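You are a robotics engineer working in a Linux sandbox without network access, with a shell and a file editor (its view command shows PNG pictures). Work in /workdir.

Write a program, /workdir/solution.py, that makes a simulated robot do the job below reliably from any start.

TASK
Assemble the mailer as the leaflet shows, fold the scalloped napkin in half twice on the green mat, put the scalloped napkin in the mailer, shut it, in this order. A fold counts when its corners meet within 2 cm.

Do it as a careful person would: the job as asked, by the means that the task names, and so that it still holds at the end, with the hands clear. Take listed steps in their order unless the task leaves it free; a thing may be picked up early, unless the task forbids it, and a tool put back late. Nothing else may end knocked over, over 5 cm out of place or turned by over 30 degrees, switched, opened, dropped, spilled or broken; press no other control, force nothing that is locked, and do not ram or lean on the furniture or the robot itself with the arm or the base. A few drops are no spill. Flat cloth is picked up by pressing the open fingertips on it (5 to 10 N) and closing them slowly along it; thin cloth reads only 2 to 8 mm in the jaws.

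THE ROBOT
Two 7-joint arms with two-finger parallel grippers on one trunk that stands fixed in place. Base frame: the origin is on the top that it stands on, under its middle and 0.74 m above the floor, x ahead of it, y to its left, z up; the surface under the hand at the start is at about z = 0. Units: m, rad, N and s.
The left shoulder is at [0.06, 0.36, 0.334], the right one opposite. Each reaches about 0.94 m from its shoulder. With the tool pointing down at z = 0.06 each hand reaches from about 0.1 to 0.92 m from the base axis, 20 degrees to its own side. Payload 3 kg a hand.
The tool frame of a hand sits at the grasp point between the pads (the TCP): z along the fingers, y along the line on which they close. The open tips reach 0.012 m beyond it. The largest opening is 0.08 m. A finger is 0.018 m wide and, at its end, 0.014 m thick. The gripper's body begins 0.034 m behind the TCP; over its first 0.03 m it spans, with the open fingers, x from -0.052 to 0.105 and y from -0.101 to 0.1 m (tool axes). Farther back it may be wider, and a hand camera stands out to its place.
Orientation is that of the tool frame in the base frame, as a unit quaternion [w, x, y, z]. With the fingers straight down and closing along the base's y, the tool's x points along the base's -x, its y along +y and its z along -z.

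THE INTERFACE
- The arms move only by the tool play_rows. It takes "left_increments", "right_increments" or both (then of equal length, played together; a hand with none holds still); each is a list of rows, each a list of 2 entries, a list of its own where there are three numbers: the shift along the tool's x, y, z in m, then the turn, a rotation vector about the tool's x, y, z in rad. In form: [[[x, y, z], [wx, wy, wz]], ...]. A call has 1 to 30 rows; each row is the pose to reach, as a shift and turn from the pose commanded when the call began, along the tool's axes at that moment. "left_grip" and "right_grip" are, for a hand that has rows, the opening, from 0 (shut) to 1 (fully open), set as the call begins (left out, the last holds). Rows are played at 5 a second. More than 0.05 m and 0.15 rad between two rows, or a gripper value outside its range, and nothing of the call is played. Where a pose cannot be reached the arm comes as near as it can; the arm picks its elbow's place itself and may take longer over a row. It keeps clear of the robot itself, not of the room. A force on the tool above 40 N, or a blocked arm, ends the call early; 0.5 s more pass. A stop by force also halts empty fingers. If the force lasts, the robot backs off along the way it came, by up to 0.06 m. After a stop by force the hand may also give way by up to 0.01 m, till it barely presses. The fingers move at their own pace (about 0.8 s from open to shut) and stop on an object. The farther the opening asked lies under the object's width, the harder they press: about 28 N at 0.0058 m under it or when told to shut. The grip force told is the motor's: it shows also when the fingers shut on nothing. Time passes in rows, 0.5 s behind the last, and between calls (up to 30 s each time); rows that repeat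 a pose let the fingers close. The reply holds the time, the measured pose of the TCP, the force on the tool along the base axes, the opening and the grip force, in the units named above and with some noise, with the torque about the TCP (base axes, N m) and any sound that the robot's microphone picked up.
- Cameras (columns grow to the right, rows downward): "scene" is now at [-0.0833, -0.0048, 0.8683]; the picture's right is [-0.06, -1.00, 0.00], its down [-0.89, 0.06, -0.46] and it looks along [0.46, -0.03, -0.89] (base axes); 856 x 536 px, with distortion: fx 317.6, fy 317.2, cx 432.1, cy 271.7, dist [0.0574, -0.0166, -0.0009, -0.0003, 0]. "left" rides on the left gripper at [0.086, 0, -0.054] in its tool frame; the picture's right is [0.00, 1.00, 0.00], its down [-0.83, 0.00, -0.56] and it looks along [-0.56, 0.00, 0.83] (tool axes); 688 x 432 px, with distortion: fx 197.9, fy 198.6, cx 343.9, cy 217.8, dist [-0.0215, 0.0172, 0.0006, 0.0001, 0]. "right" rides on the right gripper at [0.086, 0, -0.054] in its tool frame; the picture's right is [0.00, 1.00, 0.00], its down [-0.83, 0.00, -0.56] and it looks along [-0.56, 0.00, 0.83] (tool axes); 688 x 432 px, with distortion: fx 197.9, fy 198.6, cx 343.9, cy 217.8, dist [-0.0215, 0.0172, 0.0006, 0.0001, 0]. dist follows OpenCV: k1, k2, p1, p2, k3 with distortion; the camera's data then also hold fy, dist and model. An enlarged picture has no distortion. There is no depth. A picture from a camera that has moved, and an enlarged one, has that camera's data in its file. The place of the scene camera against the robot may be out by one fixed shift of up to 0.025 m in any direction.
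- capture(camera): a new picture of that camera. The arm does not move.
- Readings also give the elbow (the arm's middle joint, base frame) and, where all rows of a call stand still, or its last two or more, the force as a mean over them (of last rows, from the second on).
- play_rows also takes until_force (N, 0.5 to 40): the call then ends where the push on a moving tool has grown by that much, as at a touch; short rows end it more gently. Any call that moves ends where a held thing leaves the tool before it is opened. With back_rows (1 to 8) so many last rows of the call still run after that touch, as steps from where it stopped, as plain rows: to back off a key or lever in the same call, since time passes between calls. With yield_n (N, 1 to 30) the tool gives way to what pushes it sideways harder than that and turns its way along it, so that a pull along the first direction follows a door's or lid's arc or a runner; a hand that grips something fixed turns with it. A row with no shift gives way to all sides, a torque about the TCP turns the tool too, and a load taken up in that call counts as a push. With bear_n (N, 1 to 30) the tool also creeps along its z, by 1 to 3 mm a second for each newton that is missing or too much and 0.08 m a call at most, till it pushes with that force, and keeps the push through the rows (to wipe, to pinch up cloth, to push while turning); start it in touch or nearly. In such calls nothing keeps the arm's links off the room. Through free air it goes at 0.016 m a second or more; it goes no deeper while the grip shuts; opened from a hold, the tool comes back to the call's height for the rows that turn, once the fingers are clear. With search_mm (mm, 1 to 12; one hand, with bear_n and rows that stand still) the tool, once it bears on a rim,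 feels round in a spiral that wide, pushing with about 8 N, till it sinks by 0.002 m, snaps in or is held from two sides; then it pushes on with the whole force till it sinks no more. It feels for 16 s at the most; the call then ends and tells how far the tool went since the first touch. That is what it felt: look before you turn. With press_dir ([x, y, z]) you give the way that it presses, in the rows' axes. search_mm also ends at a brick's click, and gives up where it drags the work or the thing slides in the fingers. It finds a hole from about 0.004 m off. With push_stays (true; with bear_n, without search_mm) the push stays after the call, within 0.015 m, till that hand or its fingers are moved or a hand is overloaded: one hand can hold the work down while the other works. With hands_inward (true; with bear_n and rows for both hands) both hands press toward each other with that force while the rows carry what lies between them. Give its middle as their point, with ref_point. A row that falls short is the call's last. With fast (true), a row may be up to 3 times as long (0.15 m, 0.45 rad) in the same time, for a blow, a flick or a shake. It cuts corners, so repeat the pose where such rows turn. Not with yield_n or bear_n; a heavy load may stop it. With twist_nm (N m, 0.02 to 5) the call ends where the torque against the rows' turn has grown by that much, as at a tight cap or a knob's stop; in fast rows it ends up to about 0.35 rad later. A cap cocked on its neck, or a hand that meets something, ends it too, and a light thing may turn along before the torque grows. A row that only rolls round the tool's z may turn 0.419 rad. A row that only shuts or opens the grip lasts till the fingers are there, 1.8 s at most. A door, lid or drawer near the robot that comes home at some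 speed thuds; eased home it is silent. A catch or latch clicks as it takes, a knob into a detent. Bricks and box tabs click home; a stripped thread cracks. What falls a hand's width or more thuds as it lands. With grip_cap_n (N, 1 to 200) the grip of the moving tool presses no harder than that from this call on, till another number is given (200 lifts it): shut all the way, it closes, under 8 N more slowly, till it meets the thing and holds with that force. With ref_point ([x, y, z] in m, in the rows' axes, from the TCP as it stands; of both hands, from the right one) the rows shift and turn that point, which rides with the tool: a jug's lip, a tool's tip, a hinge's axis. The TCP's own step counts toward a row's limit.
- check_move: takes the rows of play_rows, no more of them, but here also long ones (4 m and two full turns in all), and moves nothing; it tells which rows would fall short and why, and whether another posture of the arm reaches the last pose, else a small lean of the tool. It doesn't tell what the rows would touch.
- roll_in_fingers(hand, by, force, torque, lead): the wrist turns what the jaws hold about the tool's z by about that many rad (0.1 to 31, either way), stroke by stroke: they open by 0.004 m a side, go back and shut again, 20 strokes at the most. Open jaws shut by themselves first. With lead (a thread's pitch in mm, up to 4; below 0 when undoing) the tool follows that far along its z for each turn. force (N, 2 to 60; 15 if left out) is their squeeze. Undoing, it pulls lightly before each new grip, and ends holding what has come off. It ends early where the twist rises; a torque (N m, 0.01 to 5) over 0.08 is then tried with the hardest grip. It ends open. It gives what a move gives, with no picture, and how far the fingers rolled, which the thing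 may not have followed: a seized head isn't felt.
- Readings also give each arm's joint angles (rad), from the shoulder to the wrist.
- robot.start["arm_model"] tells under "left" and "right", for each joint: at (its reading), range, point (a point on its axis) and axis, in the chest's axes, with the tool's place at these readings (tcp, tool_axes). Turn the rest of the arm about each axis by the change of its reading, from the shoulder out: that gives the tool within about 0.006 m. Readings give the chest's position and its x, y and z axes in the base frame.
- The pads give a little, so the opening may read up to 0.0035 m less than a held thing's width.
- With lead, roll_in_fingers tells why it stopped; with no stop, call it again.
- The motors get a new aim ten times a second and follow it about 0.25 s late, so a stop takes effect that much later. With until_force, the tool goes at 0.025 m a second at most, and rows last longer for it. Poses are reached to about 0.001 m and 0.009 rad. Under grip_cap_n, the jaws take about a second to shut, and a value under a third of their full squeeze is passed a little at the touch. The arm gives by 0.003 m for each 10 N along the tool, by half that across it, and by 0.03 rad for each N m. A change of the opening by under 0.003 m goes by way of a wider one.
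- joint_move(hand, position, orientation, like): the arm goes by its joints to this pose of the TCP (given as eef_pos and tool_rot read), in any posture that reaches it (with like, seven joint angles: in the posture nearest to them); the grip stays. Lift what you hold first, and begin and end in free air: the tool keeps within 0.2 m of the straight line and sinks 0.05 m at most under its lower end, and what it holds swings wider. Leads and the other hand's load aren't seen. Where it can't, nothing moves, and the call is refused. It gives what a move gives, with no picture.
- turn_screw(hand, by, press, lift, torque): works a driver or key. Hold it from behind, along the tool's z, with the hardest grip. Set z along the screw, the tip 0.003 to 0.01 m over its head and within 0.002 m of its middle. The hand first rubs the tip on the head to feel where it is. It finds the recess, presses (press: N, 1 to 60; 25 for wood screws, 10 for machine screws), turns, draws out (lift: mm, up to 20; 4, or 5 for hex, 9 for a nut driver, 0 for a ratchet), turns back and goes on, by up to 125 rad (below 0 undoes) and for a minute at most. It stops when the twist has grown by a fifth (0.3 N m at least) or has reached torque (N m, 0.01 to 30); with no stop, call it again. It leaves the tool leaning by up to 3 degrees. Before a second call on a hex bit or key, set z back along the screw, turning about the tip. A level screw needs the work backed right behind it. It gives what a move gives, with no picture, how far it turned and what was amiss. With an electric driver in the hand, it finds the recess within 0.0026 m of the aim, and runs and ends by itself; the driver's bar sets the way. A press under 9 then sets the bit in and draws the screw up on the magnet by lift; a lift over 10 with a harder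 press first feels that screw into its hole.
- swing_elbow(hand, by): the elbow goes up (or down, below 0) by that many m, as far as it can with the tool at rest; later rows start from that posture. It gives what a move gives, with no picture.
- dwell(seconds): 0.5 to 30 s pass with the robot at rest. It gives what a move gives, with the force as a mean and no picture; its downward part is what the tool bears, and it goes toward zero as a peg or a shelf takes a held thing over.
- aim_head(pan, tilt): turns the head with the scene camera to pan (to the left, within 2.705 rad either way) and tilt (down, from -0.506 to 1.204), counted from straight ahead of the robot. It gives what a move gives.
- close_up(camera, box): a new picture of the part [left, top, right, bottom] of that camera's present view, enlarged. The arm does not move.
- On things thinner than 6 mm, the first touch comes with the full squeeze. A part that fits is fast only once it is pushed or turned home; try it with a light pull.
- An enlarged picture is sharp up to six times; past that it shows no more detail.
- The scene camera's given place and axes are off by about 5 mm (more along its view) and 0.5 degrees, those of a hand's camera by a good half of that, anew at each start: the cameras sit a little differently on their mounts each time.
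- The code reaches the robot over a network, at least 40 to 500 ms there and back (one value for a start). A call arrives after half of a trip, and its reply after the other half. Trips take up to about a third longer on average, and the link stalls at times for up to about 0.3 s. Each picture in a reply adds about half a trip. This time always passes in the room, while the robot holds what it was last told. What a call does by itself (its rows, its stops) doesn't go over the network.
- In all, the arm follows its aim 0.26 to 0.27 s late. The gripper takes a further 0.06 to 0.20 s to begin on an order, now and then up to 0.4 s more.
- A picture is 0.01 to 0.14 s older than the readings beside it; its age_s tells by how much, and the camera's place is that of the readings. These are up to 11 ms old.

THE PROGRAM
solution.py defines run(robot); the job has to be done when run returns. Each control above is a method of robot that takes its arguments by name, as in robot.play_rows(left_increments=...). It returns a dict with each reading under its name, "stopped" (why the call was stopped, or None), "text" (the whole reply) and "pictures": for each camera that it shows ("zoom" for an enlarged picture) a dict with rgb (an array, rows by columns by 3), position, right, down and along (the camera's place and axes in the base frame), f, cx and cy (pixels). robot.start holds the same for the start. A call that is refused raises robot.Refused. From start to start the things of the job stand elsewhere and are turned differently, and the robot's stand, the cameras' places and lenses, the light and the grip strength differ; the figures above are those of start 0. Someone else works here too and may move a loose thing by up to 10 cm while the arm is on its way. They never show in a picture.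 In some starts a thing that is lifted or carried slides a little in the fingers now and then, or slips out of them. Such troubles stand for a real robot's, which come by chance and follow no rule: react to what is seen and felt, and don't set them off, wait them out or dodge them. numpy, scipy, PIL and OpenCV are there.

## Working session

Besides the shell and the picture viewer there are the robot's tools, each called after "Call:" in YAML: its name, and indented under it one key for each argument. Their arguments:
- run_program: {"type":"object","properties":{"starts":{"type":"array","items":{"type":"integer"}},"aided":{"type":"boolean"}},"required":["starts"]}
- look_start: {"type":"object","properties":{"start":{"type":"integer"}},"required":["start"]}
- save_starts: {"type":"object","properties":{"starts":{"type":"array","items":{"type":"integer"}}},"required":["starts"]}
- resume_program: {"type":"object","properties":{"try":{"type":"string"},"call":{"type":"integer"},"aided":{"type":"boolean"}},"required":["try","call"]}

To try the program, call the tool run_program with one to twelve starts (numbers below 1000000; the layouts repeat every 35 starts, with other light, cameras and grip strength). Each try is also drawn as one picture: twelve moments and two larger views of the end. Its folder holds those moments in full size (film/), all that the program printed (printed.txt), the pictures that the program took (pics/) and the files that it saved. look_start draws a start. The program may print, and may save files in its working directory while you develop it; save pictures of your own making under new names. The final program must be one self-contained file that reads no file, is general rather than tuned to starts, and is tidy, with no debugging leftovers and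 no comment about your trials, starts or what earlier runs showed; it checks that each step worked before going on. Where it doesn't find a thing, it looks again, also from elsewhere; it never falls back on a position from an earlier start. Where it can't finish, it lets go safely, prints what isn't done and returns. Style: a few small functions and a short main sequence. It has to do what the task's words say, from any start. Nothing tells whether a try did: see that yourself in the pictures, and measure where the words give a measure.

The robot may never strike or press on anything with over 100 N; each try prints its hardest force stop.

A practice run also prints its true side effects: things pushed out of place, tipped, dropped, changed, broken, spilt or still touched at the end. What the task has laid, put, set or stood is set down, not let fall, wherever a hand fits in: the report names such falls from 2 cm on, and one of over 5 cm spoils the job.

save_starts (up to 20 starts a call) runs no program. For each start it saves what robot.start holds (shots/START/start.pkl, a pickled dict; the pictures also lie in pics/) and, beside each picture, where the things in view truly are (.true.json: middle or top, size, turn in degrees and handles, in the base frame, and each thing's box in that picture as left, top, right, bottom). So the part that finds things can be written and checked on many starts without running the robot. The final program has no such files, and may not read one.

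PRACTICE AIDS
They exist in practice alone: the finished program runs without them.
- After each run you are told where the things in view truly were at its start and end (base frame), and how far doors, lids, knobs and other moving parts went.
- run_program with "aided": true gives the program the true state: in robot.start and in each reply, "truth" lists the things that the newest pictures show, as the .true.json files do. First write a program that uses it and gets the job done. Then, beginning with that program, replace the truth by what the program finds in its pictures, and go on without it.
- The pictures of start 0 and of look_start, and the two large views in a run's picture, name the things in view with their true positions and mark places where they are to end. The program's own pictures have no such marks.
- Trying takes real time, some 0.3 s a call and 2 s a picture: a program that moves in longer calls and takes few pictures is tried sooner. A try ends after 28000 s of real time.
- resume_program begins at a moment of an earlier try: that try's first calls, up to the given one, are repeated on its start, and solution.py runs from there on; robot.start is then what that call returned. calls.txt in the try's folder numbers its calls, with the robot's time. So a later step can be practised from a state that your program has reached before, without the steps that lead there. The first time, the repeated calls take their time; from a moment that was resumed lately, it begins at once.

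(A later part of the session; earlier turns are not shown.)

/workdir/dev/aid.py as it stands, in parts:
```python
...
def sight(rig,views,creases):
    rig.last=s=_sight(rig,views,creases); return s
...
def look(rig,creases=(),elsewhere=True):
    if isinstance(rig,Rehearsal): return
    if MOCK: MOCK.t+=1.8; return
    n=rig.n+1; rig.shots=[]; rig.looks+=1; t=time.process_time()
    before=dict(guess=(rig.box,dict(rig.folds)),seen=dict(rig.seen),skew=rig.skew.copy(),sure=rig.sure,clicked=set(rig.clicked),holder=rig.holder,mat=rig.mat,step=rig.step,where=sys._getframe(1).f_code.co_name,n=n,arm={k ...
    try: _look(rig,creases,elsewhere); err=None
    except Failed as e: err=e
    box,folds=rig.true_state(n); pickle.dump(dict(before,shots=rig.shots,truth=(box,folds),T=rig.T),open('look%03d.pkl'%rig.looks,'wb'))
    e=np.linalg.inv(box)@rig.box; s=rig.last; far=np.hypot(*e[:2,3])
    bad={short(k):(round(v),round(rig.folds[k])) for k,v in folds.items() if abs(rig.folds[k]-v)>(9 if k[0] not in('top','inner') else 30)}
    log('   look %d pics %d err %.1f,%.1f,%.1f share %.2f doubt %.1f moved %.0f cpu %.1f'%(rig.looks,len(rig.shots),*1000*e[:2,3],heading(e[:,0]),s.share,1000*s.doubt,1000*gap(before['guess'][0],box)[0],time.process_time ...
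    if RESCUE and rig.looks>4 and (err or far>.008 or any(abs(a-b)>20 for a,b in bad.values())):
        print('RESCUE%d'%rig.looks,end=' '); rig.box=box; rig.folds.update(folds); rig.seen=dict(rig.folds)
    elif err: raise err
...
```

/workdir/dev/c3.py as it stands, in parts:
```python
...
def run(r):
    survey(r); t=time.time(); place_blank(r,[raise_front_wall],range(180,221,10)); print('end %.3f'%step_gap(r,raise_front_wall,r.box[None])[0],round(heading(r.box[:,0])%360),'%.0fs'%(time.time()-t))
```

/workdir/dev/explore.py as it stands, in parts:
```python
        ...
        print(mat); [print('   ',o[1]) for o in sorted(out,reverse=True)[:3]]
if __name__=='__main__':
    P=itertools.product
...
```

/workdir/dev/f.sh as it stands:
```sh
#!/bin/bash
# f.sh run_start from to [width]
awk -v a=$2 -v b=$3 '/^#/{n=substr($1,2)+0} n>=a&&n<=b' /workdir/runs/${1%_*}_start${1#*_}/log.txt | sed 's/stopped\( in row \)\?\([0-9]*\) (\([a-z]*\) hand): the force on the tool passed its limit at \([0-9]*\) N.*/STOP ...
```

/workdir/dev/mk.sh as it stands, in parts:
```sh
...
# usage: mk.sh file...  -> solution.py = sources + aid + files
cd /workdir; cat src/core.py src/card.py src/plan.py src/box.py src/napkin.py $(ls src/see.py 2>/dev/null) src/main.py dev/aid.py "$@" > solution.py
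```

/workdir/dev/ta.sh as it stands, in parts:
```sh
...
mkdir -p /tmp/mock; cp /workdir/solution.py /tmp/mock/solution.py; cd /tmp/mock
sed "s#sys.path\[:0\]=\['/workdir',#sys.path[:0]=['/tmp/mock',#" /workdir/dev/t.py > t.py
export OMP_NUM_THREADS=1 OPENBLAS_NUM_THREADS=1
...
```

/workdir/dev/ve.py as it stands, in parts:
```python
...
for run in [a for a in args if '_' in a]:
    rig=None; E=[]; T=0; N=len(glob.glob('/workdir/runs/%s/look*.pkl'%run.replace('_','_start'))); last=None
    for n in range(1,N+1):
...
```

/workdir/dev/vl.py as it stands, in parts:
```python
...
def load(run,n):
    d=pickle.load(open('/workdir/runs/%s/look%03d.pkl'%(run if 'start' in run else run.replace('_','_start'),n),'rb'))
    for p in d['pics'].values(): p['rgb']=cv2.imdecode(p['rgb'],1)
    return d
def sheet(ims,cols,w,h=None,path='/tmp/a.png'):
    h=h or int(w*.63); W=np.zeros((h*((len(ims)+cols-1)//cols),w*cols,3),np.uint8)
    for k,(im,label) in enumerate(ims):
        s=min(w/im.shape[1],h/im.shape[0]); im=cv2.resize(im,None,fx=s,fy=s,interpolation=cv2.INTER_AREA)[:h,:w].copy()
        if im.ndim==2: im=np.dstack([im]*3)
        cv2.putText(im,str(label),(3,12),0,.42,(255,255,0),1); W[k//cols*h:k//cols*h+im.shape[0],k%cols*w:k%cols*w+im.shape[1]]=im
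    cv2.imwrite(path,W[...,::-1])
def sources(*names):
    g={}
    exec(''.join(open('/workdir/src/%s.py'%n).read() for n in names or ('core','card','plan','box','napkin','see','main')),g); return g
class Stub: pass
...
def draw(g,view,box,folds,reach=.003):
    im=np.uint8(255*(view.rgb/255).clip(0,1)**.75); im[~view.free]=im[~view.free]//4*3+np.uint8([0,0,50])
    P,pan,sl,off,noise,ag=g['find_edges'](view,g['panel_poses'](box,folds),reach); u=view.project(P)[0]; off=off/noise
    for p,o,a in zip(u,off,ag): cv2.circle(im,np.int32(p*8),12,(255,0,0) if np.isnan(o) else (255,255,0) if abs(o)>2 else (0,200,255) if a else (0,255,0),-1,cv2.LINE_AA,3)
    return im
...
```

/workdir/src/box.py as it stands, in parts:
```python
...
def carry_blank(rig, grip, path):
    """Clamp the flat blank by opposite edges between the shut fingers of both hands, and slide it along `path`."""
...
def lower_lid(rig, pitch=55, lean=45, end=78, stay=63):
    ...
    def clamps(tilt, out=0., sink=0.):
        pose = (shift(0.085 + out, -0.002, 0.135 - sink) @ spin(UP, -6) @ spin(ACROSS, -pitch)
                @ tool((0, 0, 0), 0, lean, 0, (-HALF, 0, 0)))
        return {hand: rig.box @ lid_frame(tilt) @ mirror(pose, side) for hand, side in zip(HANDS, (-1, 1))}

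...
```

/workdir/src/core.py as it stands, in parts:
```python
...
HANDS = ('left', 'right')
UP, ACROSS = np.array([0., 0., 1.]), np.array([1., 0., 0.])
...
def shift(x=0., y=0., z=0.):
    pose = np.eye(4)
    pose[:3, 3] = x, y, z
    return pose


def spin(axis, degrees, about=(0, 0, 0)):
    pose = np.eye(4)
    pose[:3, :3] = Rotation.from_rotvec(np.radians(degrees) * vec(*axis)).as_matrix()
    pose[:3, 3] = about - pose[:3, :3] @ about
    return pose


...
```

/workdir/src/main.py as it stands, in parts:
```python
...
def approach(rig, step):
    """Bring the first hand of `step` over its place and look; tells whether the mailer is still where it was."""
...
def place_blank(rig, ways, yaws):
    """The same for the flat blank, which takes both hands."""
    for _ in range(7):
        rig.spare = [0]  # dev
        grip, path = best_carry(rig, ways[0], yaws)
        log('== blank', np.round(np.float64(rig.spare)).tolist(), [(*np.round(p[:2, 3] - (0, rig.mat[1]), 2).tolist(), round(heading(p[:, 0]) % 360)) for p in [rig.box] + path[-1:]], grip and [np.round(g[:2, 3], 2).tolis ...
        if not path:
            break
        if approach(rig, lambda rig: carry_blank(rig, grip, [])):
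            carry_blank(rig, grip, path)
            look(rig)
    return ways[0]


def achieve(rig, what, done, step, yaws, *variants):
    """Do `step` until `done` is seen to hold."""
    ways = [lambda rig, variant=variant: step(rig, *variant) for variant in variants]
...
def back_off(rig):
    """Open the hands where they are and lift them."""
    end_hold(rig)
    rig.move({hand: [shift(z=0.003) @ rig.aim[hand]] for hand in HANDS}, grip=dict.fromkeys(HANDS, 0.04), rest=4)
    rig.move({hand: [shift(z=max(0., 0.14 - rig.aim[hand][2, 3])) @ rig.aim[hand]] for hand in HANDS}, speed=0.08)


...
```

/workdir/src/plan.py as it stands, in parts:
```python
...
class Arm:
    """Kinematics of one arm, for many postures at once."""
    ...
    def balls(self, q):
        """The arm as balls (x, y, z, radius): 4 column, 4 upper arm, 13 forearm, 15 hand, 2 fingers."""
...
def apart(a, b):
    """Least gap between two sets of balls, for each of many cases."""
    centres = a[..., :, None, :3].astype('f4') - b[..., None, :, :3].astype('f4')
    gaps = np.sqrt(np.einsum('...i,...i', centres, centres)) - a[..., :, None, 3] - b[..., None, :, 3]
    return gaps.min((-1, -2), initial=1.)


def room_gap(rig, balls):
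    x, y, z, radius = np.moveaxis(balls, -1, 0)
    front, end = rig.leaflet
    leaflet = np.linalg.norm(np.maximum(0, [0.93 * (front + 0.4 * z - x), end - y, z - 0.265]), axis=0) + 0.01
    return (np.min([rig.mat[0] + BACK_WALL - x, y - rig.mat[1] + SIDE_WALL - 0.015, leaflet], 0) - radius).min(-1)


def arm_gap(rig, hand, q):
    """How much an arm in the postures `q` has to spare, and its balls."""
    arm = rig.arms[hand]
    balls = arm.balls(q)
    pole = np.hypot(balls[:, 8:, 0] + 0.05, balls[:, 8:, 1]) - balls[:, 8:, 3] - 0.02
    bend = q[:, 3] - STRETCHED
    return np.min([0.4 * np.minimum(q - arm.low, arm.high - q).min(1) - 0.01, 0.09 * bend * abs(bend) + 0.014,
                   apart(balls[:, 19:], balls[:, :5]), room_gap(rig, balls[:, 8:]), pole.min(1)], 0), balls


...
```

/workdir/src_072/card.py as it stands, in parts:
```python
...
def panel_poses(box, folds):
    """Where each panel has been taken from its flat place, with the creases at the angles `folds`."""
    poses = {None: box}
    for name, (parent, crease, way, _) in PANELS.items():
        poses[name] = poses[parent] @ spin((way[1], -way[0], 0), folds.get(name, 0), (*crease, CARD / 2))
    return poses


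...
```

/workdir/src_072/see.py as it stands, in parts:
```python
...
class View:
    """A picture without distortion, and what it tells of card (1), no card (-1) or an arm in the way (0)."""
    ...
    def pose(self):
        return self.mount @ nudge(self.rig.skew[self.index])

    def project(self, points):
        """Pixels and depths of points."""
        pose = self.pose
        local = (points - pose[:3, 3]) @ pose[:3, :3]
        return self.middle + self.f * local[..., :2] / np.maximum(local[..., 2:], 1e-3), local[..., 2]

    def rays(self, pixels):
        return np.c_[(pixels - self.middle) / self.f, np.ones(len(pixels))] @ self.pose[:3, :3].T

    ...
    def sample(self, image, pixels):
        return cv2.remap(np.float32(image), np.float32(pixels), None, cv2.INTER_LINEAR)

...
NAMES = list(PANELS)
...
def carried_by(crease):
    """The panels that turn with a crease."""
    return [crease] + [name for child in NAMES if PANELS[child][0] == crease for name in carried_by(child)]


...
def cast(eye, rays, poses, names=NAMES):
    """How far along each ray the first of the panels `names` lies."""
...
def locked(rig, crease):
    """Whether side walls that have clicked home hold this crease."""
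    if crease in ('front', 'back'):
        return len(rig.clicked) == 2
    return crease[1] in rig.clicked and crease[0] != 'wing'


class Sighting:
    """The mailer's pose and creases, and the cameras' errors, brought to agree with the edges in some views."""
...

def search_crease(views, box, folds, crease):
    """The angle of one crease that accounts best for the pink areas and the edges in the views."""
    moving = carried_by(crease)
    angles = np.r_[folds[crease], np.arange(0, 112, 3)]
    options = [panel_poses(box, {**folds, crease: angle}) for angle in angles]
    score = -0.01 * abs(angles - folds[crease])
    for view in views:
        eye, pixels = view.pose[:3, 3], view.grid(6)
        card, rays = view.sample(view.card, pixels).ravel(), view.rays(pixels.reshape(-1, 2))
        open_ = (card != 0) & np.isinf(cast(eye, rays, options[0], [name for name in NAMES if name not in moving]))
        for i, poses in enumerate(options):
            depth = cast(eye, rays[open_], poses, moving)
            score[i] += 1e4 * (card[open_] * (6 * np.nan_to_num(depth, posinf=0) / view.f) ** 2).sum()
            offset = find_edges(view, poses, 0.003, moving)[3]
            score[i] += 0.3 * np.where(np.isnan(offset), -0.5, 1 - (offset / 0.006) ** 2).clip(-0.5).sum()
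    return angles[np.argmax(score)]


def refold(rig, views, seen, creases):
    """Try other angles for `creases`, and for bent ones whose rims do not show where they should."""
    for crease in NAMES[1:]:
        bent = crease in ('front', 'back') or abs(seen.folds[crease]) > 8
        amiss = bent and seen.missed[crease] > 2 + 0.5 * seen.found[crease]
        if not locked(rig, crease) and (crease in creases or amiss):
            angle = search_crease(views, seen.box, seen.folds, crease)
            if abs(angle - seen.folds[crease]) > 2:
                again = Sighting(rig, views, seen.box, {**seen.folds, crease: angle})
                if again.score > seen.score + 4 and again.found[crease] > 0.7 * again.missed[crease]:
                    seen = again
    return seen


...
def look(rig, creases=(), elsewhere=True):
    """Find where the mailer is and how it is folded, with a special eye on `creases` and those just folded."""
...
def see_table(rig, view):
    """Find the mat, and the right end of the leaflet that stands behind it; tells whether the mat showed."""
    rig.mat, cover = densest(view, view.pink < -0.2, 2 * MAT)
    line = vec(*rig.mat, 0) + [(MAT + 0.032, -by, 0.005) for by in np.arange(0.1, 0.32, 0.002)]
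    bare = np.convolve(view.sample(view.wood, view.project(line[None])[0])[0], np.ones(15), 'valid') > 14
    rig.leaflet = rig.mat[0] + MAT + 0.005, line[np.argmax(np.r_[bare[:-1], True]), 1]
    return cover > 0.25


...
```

```bash
cd /workdir && cat > dev/ve2.py <<'E'
"""replay saved looks: ve2.py 072_116:30 ... (draws) | ve2.py 072_116 (all looks)"""
import sys,time; sys.path.insert(0,'/workdir/dev')
from vl import *
g=sources(); globals().update(g); np.set_printoptions(precision=1,suppress=True,linewidth=200)
def short(k): return k[0].upper() if isinstance(k,str) else 'rl'[k[1]<0]+k[0][0]
ims=[]
def setup(run,n):
    d=pickle.load(open('/workdir/runs/%s/look%03d.pkl'%(run.replace('_','_start'),n),'rb'))
    rig=Stub(); rig.arms={h:Arm(d['arm'],h) for h in HANDS}; rig.skew,rig.sure,rig.mat,rig.holder,rig.clicked,rig.seen=(d[k] for k in('skew','sure','mat','holder','clicked','seen')); rig.box,rig.folds=d['guess']; views=[]
    for c,p,now in d['shots']:
        rig.now=now; views.append(View(rig,c,dict(p,rgb=cv2.imdecode(p['rgb'],1))))
    return d,rig,views,[k for k in NAMES[1:] if abs(rig.folds[k]-rig.seen[k])>8 and not locked(rig,k)]
if __name__=='__main__':
  for a in sys.argv[1:]:
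    run,*n=a.split(':')
    for k in map(int,n) if n else range(5,len(glob.glob('/workdir/runs/%s/look*.pkl'%run.replace('_','_start')))+1):
        d,rig,views,ch=setup(run,k); box,fo=d['truth']; s0=Sighting(rig,views,rig.box,rig.folds); s=sight(rig,views,ch); e=np.linalg.inv(box)@s.box
        bad={short(c):(round(v),round(rig.folds[c]),round(s.folds[c]),int(s0.found[c]),int(s0.missed[c]),int(s.found[c]),int(s.missed[c])) for c,v in fo.items() if abs(s.folds[c]-v)>(14 if c[0] not in('top','inner') else 40)}
        if n or bad or np.hypot(*e[:2,3])>.004: print(run,k,d['where'][:6],e[:2,3]*1000,'share %.2f'%s.share,'score',s0.score,s.score,[short(c) for c in ch],bad)
        if n: ims+=[(draw(g,v,s0.box,s0.folds),a) for v in views]
  if ims: sheet(ims,3,520,380)
E
python3 dev/ve2.py 072_116:30 072_139:35; grep -A3 'look 35 ' runs/072_start139/log.txt | cut -c1-120;  grep -B12 'look 35 ' runs/072_start139/log.txt | cut -c1-120
```

```text
072_116 30 approa [-0.8  0.1] share 0.93 score 392 392 [] {'rw': (59, 3, 3, 9, 5, 9, 5)}
072_139 35 approa [-0.9  0.4] share 0.91 score 229 243 [] {'rf': (81, 78, 3, 13, 15, 14, 0)}
   look 35 pics 3 err -0.8,0.3,0.3 share 0.94 doubt 0.5 moved 3 cpu 0.6 {rf:(81,3)}  
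-- close_side('right', 1) at call 399
#400 628s take_front_wall:7  L[1,0,-1] w30.3 
#401 629s take_front_wall:8  
#384 607s close_side:36  M=(433,-305,2,310,0) L[0,0,0] w27.4 gap14
#385 608s close_side:42  gap3
   look 34 pics 3 err -2.7,0.3,-0.0 share 0.78 doubt 0.7 moved 1 cpu 0.8   
== close_side ('right', 1) [0.04] None []
#389 610s let_go:3  M=(433,-305,5,310,0) gap1
#390 612s release:1  M=(433,-305,2,310,0) R[1,0,0] w29.8 gap0
#391 614s release:2  gap11
#392 616s stand_clear:11  
#393 620s stand_clear:11  
#394 621s stand_clear:11  
#395 624s approach:11  
#396 625s approach:11  
   look 35 pics 3 err -0.8,0.3,0.3 share 0.94 doubt 0.5 moved 3 cpu 0.6 {rf:(81,3)}  
```

View /tmp/a.png

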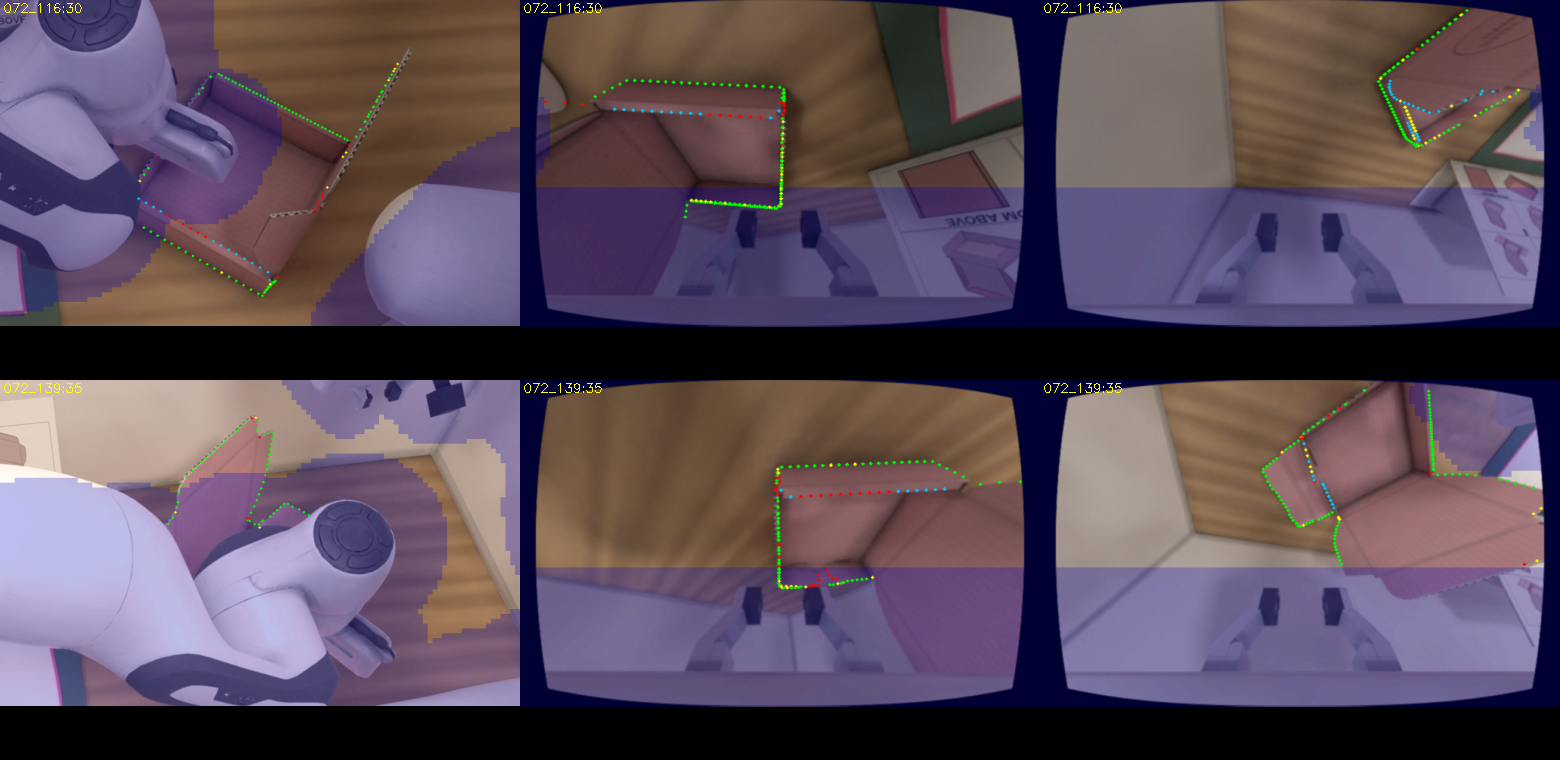

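```bash
cd /workdir && grep -B32 -A2 'look 30 ' runs/072_start116/log.txt | awk 'NF>3' | sed 's/ cpu [0-9.]*//' | cut -c1-120; python3 dev/ve2.py 072_116:27 072_116:28 072_116:29
```

```text
#325 532s click_home:2  L[0,3,8] w2.8 R[1,-4,3] w9.1 gap10
#326 533s click_home:6  rt=78 ri=103 L[0,3,6] w2.8 R[-2,-2,12] w9.3 gap10
#327 534s click_home:6  rt=80 ri=100 L[-1,2,7] w2.8 R[0,0,13] w9.3 gap9 | heard: click, click
#328 536s close_side:36  L[1,-2,5] w2.8 R[0,1,1] w27.3 gap9
#329 538s close_side:42  L[0,-1,6] w2.8 
   look 27 pics 3 err 0.7,1.4,0.1 share 0.71 doubt 0.6 moved 1   
== fold_wing ('right', 1, 45) [0.04] None []
-- fold_wing('right', 1, 45) at call 332
#333 540s hold_front_wall:2  L[0,-1,6] w2.8 
#334 542s fold_wing:5  L[-1,1,8] w2.8 R[0,0,-1] w50.7 
#335 546s fold_wing:5  L[-2,3,10] w2.8 
#336 546s fold_wing:5  L[0,-2,5] w2.8 R[0,-1,-2] w50.7 
#337 548s fold_wing:6  L[0,-1,6] w2.8 
#338 550s fold_wing:7  L[0,0,7] w2.8 R[-2,1,0] w2.4 
#339 554s fold_wing:8  M=(401,-250,2,290,0) rw=104 L[1,0,6] w2.8 
#340 557s fold_wing:9  M=(400,-250,2,290,0) L[2,1,6] w2.8 
#341 559s fold_wing:10  rw=60 L[0,-2,6] w2.8 
#342 561s release:1  M=(399,-250,2,290,0) L[0,1,7] w2.8 R[0,1,0] w29.6 
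#343 562s release:2  L[-1,0,7] w2.8 
   look 28 pics 3 err 0.4,1.2,-0.2 share 0.73 doubt 0.7 moved 2   
== fold_wing ('right', -1, 45) [-0.11   0.04   0.041] ('left', -1) [(0.31, -0.38, 140)]
#347 571s stand_clear:11  L[1,-2,5] w2.8 
#348 572s stand_clear:11  L[0,0,7] w2.8 
#349 578s slide_box:1  M=(329,-250,2,169,0) L[-2,0,1] w2.8 
#350 580s slide_box:1  M=(312,-248,2,140,0) 
   look 29 pics 3 err -0.4,-0.7,-0.3 share 0.85 doubt 0.6 moved 2   
== fold_wing ('right', -1, 45) [0.04] None []
#354 582s let_go:3  R[1,0,1] w29.6 
#355 584s release:1  L[0,0,-1] w29.6 
   look 30 pics 3 err -0.8,-0.5,0.3 share 0.89 doubt 0.6 moved 1 {rw:(59,3)}  
-- fold_wing('right', -1, 45) at call 361
#362 593s take_front_wall:7  L[0,1,1] w29.6 
072_116 27 achiev [0.6 0.8] share 0.71 score 189 191 [] {}
072_116 28 achiev [0.2 0.4] share 0.73 score 196 196 ['rw'] {}
072_116 29 move_b [-0.6  0.6] share 0.84 score 179 249 [] {}
```

View /tmp/a.png

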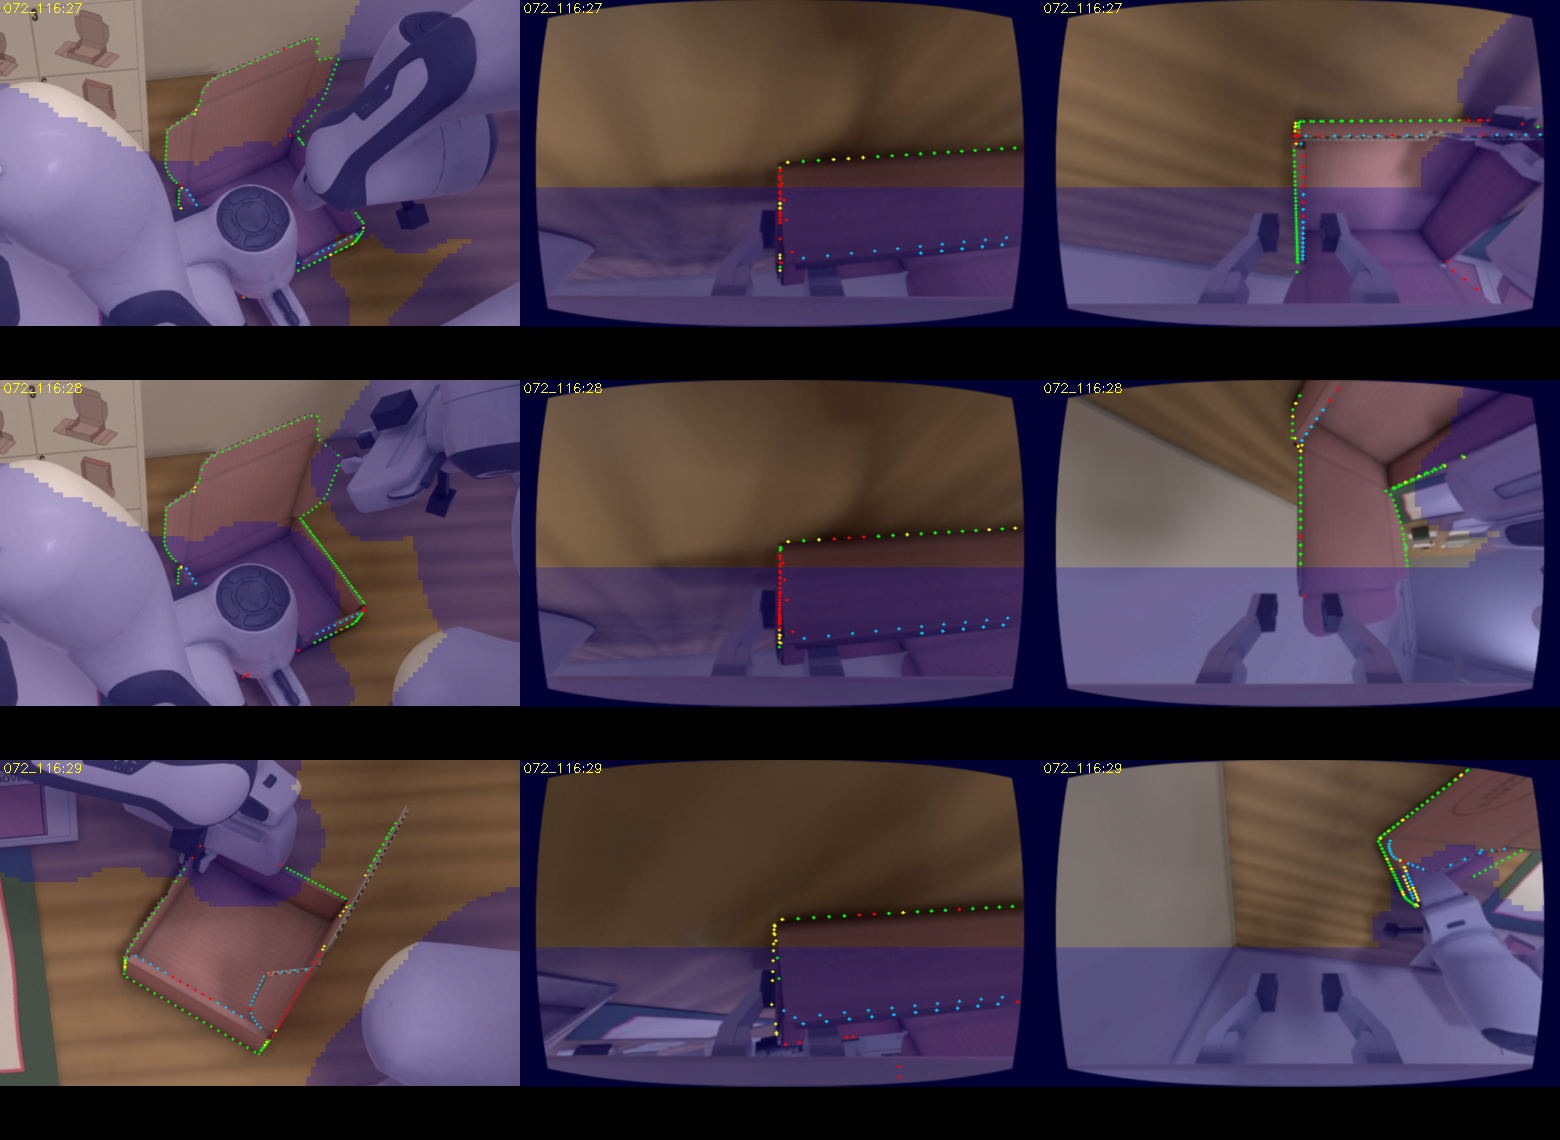

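```bash
cd /workdir && dev/f.sh 072_139 640 700 170 | sed 's/ hand out of reach, approached as far as the arm can: row [0-9]* (row [0-9]*//' | head -42; grep -B4 -A3 'close_side.*stopped' runs/072_start131/log.txt | cut -c1-130; cat runs/072_start139/printed.txt | head -3 | cut -c1-200
```

```text
   look 46 pics 2 err -1.3,0.7,-0.0 share 0.89 doubt 0.8 moved 1   
== shut_lid (66, 52) [-0.255  0.023  0.019] ('right', 1) [(0.34, -0.35, 280)]
   look 47 pics 2 err 0.2,1.0,-0.1 share 0.95 doubt 0.6 moved 1   
#650 1042s take_front_wall:7  R[1,0,0] w30.0 
#652 1045s take_front_wall:14  M=(520,-340,2,230,0) R[0,0,0] w2.7 
#653 1051s slide_box:1  M=(348,-249,2,277,0) right: the arm would meet the robot's body; short by 0.01
#654 1052s slide_box:1  R[-6,4,23] w2.7 right: the arm would meet the robot's body; short by 0.028 m and
#655 1052s slide_box:1  M=(348,-249,2,278,0) R[-1,0,3] w2.7 right: the arm would meet the robot's body; 
   look 48 pics 3 err 0.5,0.9,0.1 share 0.86 doubt 0.7 moved 31    M=(348,-249,2,277,0)
== shut_lid (66, 52) [0.016 0.023 0.079] ('left', -1) [(0.34, -0.35, 280)]
#660 1060s release:1  R[0,-1,0] w29.9 
#662 1065s stand_clear:11  M=(348,-250,2,277,0) R[-2,1,6] w29.8 STOP r right 40N
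#663 1067s back_off:3  L[0,0,0] w39.5 R[0,0,1] w39.7 
#664 1068s back_off:4  right: joint 6, 7 at its end (1 is at the shoulder); short by 0.008 m and 0.0 rad
#665 1069s back_off:4  right: joint 6, 7 at its end (1 is at the shoulder); short by 0.022 m and 0.0 rad
   look 49 pics 3 err 0.4,0.9,0.2 share 0.95 doubt 0.5 moved 1   
== shut_lid (66, 52) [0.014 0.023 0.079] ('left', -1) [(0.34, -0.35, 280)]
     route spare right -0.010 stand_clear [ 0.42  -0.419  0.312]
   look 50 pics 3 err 0.7,0.2,0.3 share 0.97 doubt 0.5 moved 1   
#677 1088s take_front_wall:7  L[0,0,0] w29.4 R[-1,-1,0] w39.7 
#679 1092s take_front_wall:14  M=(349,-249,2,278,0) L[-1,0,1] w2.9 
#680 1095s slide_box:1  M=(340,-219,2,280,0) 
   look 51 pics 3 err 0.3,0.2,0.3 share 0.93 doubt 0.6 moved 0   
== shut_lid (66, 52) [0.023] None []
#684 1100s let_go:3  L[0,0,2] w2.9 
#685 1102s release:1  L[0,1,0] w29.6 
   look 52 pics 3 err -0.0,0.6,0.2 share 0.97 doubt 0.6 moved 0   
-- shut_lid(66, 52) at call 692
#693 1112s lower_lid:11  L[1,0,0] w0.0 
#694 1114s lower_lid:11  R[-1,-1,0] w0.0 
#696 1118s lower_lid:11  R[0,0,-1] w0.0 
#697 1120s both:1  M=(340,-218,3,280,1) rw=86 lw=89 L[-2,8,4] w0.0 R[2,-9,0] w0.0 
#698 1125s both:1  M=(343,-216,5,279,2) rw=88 L[-1,8,1] w0.0 R[0,-8,3] w0.0 left: joint 5 at its end (
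#699 1126s both:1  M=(343,-213,9,278,4) lw=91 L[-2,9,0] w0.0 R[1,-8,2] w0.0 left: joint 5 at its end (1 
#700 1127s both:1  M=(343,-214,8,279,4) L[-2,10,0] w0.0 R[2,-9,1] w0.0 left: joint 5 at its end (1 is at
#381 737s close_side:32  M=(490,-250,2,280,0) ri=55 L[1,-2,4] w2.8 R[-2,4,0] w27.0 gap19
#382 739s close_side:33  M=(491,-250,2,281,0) ro=90 rt=82 ri=81 L[1,-2,6] w2.8 R[-1,-1,2] w14.3 gap23
#383 741s close_side:36  M=(490,-249,2,281,0) ro=87 ri=65 L[0,-2,6] w2.8 R[-1,3,2] w27.6 gap19
#384 743s close_side:32  M=(490,-250,2,280,0) rt=86 ri=73 L[0,-2,6] w2.8 R[-2,3,-1] w27.6 gap17
#385 744s close_side:33  M=(490,-249,2,281,0) ro=90 rt=70 ri=110 R[0,1,0] w9.0 gap22 | stopped in row 2 (right hand): the force on
#386 746s close_side:33  M=(491,-249,2,280,0) L[-3,-1,7] w2.8 R[1,-4,4] w9.0 gap20
#387 747s close_side:33  L[-2,2,7] w2.8 R[2,-3,6] w9.0 gap20
#388 749s click_home:2  M=(491,-248,2,280,0) L[-2,0,8] w2.8 R[1,-2,4] w8.6 gap21
mat err [-1.  1.] leaflet [ -4. -95.] skew [  5.137 -14.056  21.819] 29s
raise_front_[143] raise_back_w[195] crease_back_[247] fold_ears[293] fold_ears[335] close_side[360] RESCUE35 close_side[399] fold_wing[437] fold_wing[468] fold_tuck[491] 
#520 size[249,248] spread[3,2] yaw2  span 349 c0 r!w1.5 lw1.4 #571 size[119,253] spread[2,7] yaw0  span 252 c0 rw2.8 #592 R [[91,-138,15],[100,-135,4],[94,-144,5],[97,-139,10]] span 15
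```

```bash
cd /workdir && for s in 108 109 111 116 118 119 125 129 131 138 139; do echo "$s: $(grep '^== [a-z_]* (\|^== clear' runs/072_start$s/log.txt | grep None | sed 's/== \(.....\)[^[]*\[ *\([-0-9.]*\).*/\1 \2/; s/0\.0//' | uniq | tr '\n' ',')  mingap $(grep -o 'gap-\?[0-9]*' runs/072_start$s/log.txt | cut -c4- | sort -n | head -1) route $(grep 'route spare' runs/072_start$s/log.txt | awk '{print $4}' | sort -n | head -1)"; done
```

```text
108: raise 3,creas 4,fold_ 26,fold_ 27,close 4,fold_ 4,clear 4,shut_ 26,  mingap 8 route 0.009
109: raise 34,creas 26,fold_ 21,fold_ 23,close 4,fold_ 4,clear 4,shut_ 25,  mingap -0 route 0.010
111: raise 11,creas 25,fold_ 17,close 36,close 4,fold_ 4,clear 4,shut_ 18,  mingap 2 route 0.003
116: raise 35,creas 27,fold_ 18,fold_ 24,close 4,fold_ 4,clear 4,shut_ 25,  mingap 4 route 
118: raise 37,creas 4,fold_ 21,fold_ 25,close 4,fold_ 4,clear 4,shut_ 25,  mingap 9 route 0.011
119: raise 4,creas 4,fold_ 27,fold_ 26,close 4,fold_ 4,fold_ 39,fold_ 4,clear 4,shut_ 26,  mingap 6 route 
125: raise 23,creas 4,fold_ 24,fold_ 14,close 39,close 4,fold_ 4,clear 4,shut_ 09,  mingap -1 route 
129: raise 31,creas 4,fold_ 28,fold_ 23,close 4,fold_ 4,clear 4,shut_ 24,  mingap 5 route -0.002
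131: raise 37,creas 4,fold_ 2,fold_ 25,close 4,fold_ 4,clear 4,shut_ 25,  mingap 12 route 0.011
138: raise 4,creas 4,fold_ 27,fold_ 26,close 4,fold_ 4,clear 4,shut_ 26,  mingap 7 route 0.007
139: raise 14,creas 19,fold_ 23,fold_ 17,close 33,close 4,fold_ 4,clear 4,shut_ 23,  mingap -1 route -0.010
```

```bash
cd /workdir && python3 - <<'E'
def rep(path,a,b):
    s=open(path).read(); assert a in s,(path,a); open(path,'w').write(s.replace(a,b))
rep('src/see.py','''def search_crease(views, box, folds, crease):
    """The angle of one crease that accounts best for the pink areas and the edges in the views."""
    moving = carried_by(crease)
    angles = np.r_[folds[crease], np.arange(0, 112, 3)]
''','''def search_crease(views, box, folds, crease, within):
    """The angle of one crease that accounts best for the pink areas and the edges in the views."""
    moving = carried_by(crease)
    angles = np.r_[folds[crease], np.arange(0, 112, 3)]
    angles = angles[abs(angles - folds[crease]) <= within]
''')
rep('src/see.py','''"""Try other angles for `creases`, and for bent ones whose rims do not show where they should."""''','''"""Try other angles for `creases`, and nearby ones for bent creases whose rims do not show where they should."""''')
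rep('src/see.py','angle = search_crease(views, seen.box, seen.folds, crease)','angle = search_crease(views, seen.box, seen.folds, crease, 180 if crease in creases else 21)')
rep('src/see.py','''    bare = np.convolve(view.sample(view.wood, view.project(line[None])[0])[0], np.ones(15), 'valid') > 14
''','''    pixels = view.project(line[None])[0]
    bare = view.sample(view.wood, pixels)[0] > 0.5
    if rig.box is not None:
        bare |= cast(view.pose[:3, 3], view.rays(pixels[0]), panel_poses(rig.box, rig.folds)) < 9
    bare = np.convolve(bare, np.ones(15), 'valid') > 12
''')
rep('src/plan.py','apart(balls[:, 19:], balls[:, :5]), room_gap(rig, balls[:, 8:]), pole.min(1)], 0), balls','apart(balls[:, 19:], balls[:, :5]) - 0.015, room_gap(rig, balls[:, 8:]), pole.min(1)], 0), balls')
rep('src/box.py','''        pose = (shift(0.085 + out, -0.002, 0.135 - sink) @ spin(UP, -6) @ spin(ACROSS, -pitch)
''','''        pose = (shift(0.085 + out, -0.002, 0.135 - sink) @ spin(UP, -6) @ spin(ACROSS, -pitch - 0.7 * max(0, tilt - 58))
''')
rep('src/main.py','''        if approach(rig, lambda rig: carry_blank(rig, grip, [])):
            carry_blank(rig, grip, path)
            look(rig)
''','''        try:
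            if approach(rig, lambda rig: carry_blank(rig, grip, [])):
                carry_blank(rig, grip, path)
        except Failed as trouble:
            print('moving the blank: %s' % trouble)
            back_off(rig)
        look(rig)
''')
E
for s in 108 109 111 116 118 119 125 129 131 138 139; do echo "$s $(sed -n '3,$p' runs/072_start$s/printed.txt | tr '\n' ' ' | sed 's/ shut_lid.*//; s/ yaw/ y/g; s/ span 3[0-9][0-9]//; s/white.*of [0-9.]*//' | cut -c1-430)"; done
```

```text
108 #393 size[250,249] spread[5,3] y2  c0 rw1.6 lw1.2 #433 size[121,253] spread[4,7] y1  span 251 c1 rw2.6 #455 R [[93,-132,19],[99,-134,4],[93,-142,5],[101,-135,14]] span 17 #472 size[122,138] spread[6,6] y-3 [[-5,1],[-3,3],[-8,-5],[-1,1]] span 10 #474 size[124,135] spread[7,6] y-3 [[-7,0],[-5,2],[-10,-6],[-3,0]] span 10 c1 rw3.4  #506 packed [[182,-541,10],[185,-539,4],[175,-543,5],[185,-542,8]] span 11 RESCUE37
109 #407 size[247,247] spread[1,1] y1  c0 r!w1.7 lw1.7 #456 size[122,250] spread[1,1] y-1  span 245 c0 rw2.7 #480 R [[95,-127,23],[99,-126,4],[101,-129,5],[101,-137,9]] span 19 #498 size[127,134] spread[3,7] y-4 [[-1,3],[-5,11],[-4,7],[-2,-1]] span 12 #500 size[126,132] spread[3,6] y-3 [[-1,3],[-5,11],[-4,7],[-2,-1]] span 12 c1 rw3.2  #531 packed [[206,-544,8],[196,-546,4],[196,-545,5],[194,-549,7]] span 13
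111 RESCUE14 raise_front_[206] raise_back_w[252] crease_back_[306] fold_ears[390] fold_ears[437] close_side[455] close_side[493] fold_wing[531] fold_wing[561] fold_tuck[584]  #624 size[249,247] spread[2,1] y2  c0 rw1.5 lw1.6 #665 size[123,248] spread[1,3] y-1  span 245 c0 rw2.2 #687 R [[98,-138,8],[97,-130,4],[95,-135,5],[96,-140,7]] span 10 #706 size[126,133] spread[1,3] y-4 [[0,2],[-2,9],[-5,4],[-2,-1]] span 10 #708 size[126,131
116 #419 size[250,248] spread[3,3] y2  c0 rw1.6 lw1.6 #469 size[119,254] spread[4,6] y-1  span 252 c0 rw2.5 #491 R [[86,-128,20],[95,-129,4],[85,-137,6],[90,-131,17]] span 18 #510 size[129,130] spread[3,-3] y-1 [[-4,-1],[0,5],[-9,-4],[-4,0]] span 13 #512 size[129,130] spread[3,-3] y-1 [[-4,-1],[0,5],[-9,-4],[-4,0]] span 13 c2 rw3.4  #543 packed [[191,-511,9],[196,-509,4],[181,-513,5],[190,-511,7]] span 16
118 #383 size[250,247] spread[2,2] y2  c0 rw1.6 lw1.4 #420 size[122,250] spread[5,12] y-1  span 245 c0 rw2.6 #444 R [[103,-97,25],[99,-127,4],[91,-132,5],[95,-99,22]] span 42 #462 size[127,130] spread[2,-1] y-2 [[-1,-1],[1,5],[-6,-2],[-15,-8]] span 21 #464 size[127,129] spread[2,-4] y-1 [[-1,-1],[1,5],[-6,-2],[-15,-8]] span 21 c0 rw2.9  #495 packed [[199,-540,10],[197,-542,4],[195,-540,5],[180,-536,12]] span 20
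119 #369 size[249,248] spread[2,1] y2  c0 rw1.7 lw1.7 #409 size[121,251] spread[2,2] y0  span 246 c0 rw2.8 #433 R [[100,-123,18],[99,-132,4],[98,-139,5],[98,-129,12]] span 21 #453 size[125,140] spread[8,10] y-8 [[1,10],[3,7],[2,0],[1,9]] span 10 #455 size[125,140] spread[8,10] y-8 [[1,10],[3,7],[2,0],[1,9]] span 10 c1 rw2.7  #486 packed [[189,-536,10],[176,-545,4],[179,-547,6],[187,-537,8]] span 17
125 raise_front_[93] raise_back_w[134] crease_back_[179] fold_ears[231] fold_ears[266] close_side[297] close_side[337] fold_wing[372] fold_wing[402] fold_tuck[425]  #465 size[249,247] spread[2,1] y2  c0 rw1.6 lw1.5 #504 size[125,247] spread[1,1] y-0  span 245 c1 rw2.7 #526 R [[100,-129,21],[95,-131,4],[98,-136,5],[97,-143,13]] span 18 #547 size[130,140] spread[8,14] y-8 [[4,11],[-4,14],[-2,8],[0,1]] span 14 #549 size[130,139] spre
129 #405 size[249,248] spread[3,2] y2  c0 rw1.7 lw1.6 #443 size[122,251] spread[2,4] y-1  span 247 c1 rw7.0 c1 rw2.7 #487 R [[90,-122,22],[99,-121,4],[96,-127,5],[91,-130,12]] span 20 #505 size[122,136] spread[4,7] y-9 [[-3,2],[3,10],[1,4],[-3,-1]] span 13 #507 size[121,136] spread[3,7] y-9 [[-3,2],[3,10],[1,4],[-3,-1]] span 13 c0 r!w3.2  #541 packed [[121,-477,10],[126,-481,4],[126,-480,5],[114,-476,9]] span 14
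131 #494 size[247,246] spread[1,1] y1  c0 rw1.4 lw1.5 #541 size[121,252] spread[2,10] y-1  span 248 c0 rw2.7 #563 R [[89,-128,21],[100,-126,4],[99,-124,5],[82,-138,13]] span 23 #580 size[127,132] spread[2,0] y-5 [[0,2],[5,11],[3,13],[-11,-6]] span 24 #582 size[126,131] spread[1,-1] y-4 [[0,2],[5,11],[4,13],[-11,-6]] span 24 c0 rw3.3  #614 packed [[198,-511,10],[207,-510,4],[206,-508,5],[183,-508,10]] span 25
138 #425 size[249,247] spread[2,2] y2  c0 rw1.8 lw1.6 #464 size[125,248] spread[2,2] y1  span 245 c0 rw3.0 #487 R [[94,-124,19],[99,-130,4],[100,-136,5],[100,-132,12]] span 19 #505 size[129,134] spread[8,10] y-6 [[-3,8],[-3,4],[-2,-2],[-2,1]] span 10 #507 size[129,134] spread[8,11] y-7 [[-4,7],[-4,3],[-3,-3],[-3,0]] span 10 c0 rw3.6  #540 packed [[178,-567,11],[166,-576,4],[168,-578,5],[173,-575,8]] span 17
139 #520 size[249,248] spread[3,2] y2  c0 r!w1.5 lw1.4 #571 size[119,253] spread[2,7] y0  span 252 c0 rw2.8 #592 R [[91,-138,15],[100,-135,4],[94,-144,5],[97,-139,10]] span 15 #610 size[128,138] spread[3,0] y-3 [[-3,-1],[1,6],[-4,-3],[-1,1]] span 10 #612 size[128,138] spread[3,-1] y-2 [[-4,-2],[0,5],[-5,-4],[-2,0]] span 10 c1 rw7.5  #644 packed [[205,-538,10],[210,-535,4],[198,-537,5],[207,-537,8]] span 12 shut the lid: a move was
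```

```bash
cd /workdir && cat dev/nv.py | head -20; python3 dev/nv.py 072 1 4 0.16 118 131 108 139 116 109 111 129; cat > /tmp/p.py <<'E'
import pickle,glob,numpy as np
for s in (118,131,108,139,116,109,111,129,119,125,138):
    f=sorted(glob.glob(f'/workdir/runs/072_start{s}/nap*.pkl'))
    o=''
    for k in (0,1):
        d=pickle.load(open(f[k],'rb')); C=np.array(d['T']['scalloped napkin']['own_corners']); o+=' '+str(np.round(1000*(C-[*d['mat'],0])).astype(int)[:,:2+k].tolist()).replace(' ','')
    print(s,d['mat'].round(2),o)
E
python3 /tmp/p.py
```

```text
# nv.py RUN starts -> top views of the saved napkin looks with true corners
import sys,glob,pickle,os
exec(''.join(open('/workdir/src/%s.py'%n).read() for n in('core','card','plan','box','napkin','see')))
run=sys.argv[1]; pick=eval('np.s_[%s]'%sys.argv[2]); cols=int(sys.argv[3]); half=float(sys.argv[4]); ims=[]
for s in sys.argv[5:]:
    for f in np.atleast_1d(np.array(sorted(glob.glob(f'/workdir/runs/{run}_start{s}/nap*.pkl')))[pick]):
        d=pickle.load(open(f,'rb')); cam,p,now=d['shots'][-1]; p=dict(p); p['rgb']=cv2.imdecode(p['rgb'],1)
        class R: pass
        r=R(); r.skew=d['skew']; r.now=now; r.arms={h:Arm(d['arm'],h) for h in HANDS}
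        v=View(r,cam,p); C=np.array(d['T']['scalloped napkin']['own_corners']); m=C.mean(0)[:2]
        if np.ptp(C[:,1])<.1: m=m+(-.05,.05)
        elif np.ptp(C[:,0])<.1: m=m+(-.05,0)
        st=half/190; cells,*ch=from_above(v,[v.rgb[...,i] for i in(2,1,0)],m,half,.005,st)
        i=np.stack(ch,-1)[::-1,::-1]; i=np.uint8(np.clip(255*(i/np.percentile(i,99))**1.2,0,255)).copy()
        for k,c in enumerate(C):
            u=(190-(c[1]-m[1])/st,190-(c[0]-m[0])/st); cv2.circle(i,tuple(np.int32(u).tolist()),3,[(0,0,255),(255,0,0),(255,255,0),(0,255,255)][k],-1)
        cv2.putText(i,s+' '+os.path.basename(f)[3:-4],(5,20),0,.6,(0,255,255),1); ims.append(i[:380,:380])
while len(ims)%cols: ims.append(0*ims[0])
cv2.imwrite('/tmp/a.png',np.concatenate([np.concatenate(ims[k:k+cols],1) for k in range(0,len(ims),cols)],0))
118 [0.32 0.13]  [[-135,119],[-130,-125],[117,-121],[111,124]] [[100,135,4],[99,-109,4],[93,-108,5],[87,136,5]]
131 [0.32 0.13]  [[-133,119],[-128,-125],[119,-121],[113,124]] [[100,137,4],[98,-108,4],[98,-104,5],[87,140,4]]
108 [0.37 0.18]  [[-133,119],[-128,-125],[119,-121],[113,124]] [[96,136,4],[99,-109,4],[94,-115,5],[95,130,5]]
139 [0.32 0.13]  [[-132,120],[-126,-125],[121,-120],[115,124]] [[94,137,4],[98,-108,4],[92,-115,5],[95,130,5]]
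116 [0.32 0.13]  [[-133,119],[-128,-125],[119,-121],[113,124]] [[92,134,4],[94,-111,4],[85,-118,6],[94,127,5]]
109 [0.32 0.13]  [[-133,119],[-128,-125],[119,-121],[113,124]] [[102,134,4],[98,-110,4],[100,-110,5],[100,135,4]]
111 [0.32 0.08]  [[-135,119],[-130,-125],[117,-121],[111,124]] [[99,135,4],[97,-110,4],[96,-109,5],[95,135,5]]
129 [0.37 0.03]  [[-133,122],[-127,-123],[119,-118],[113,126]] [[99,136,4],[98,-109,4],[95,-111,5],[96,134,5]]
119 [0.37 0.18]  [[-133,119],[-128,-125],[119,-121],[113,124]] [[97,136,4],[99,-108,4],[99,-110,6],[95,135,5]]
125 [0.32 0.03]  [[-135,120],[-129,-125],[117,-120],[111,124]] [[97,134,4],[96,-111,4],[98,-111,5],[97,134,5]]
138 [0.37 0.18]  [[-134,120],[-128,-125],[119,-120],[113,124]] [[95,136,4],[98,-108,4],[100,-109,5],[97,136,4]]
```

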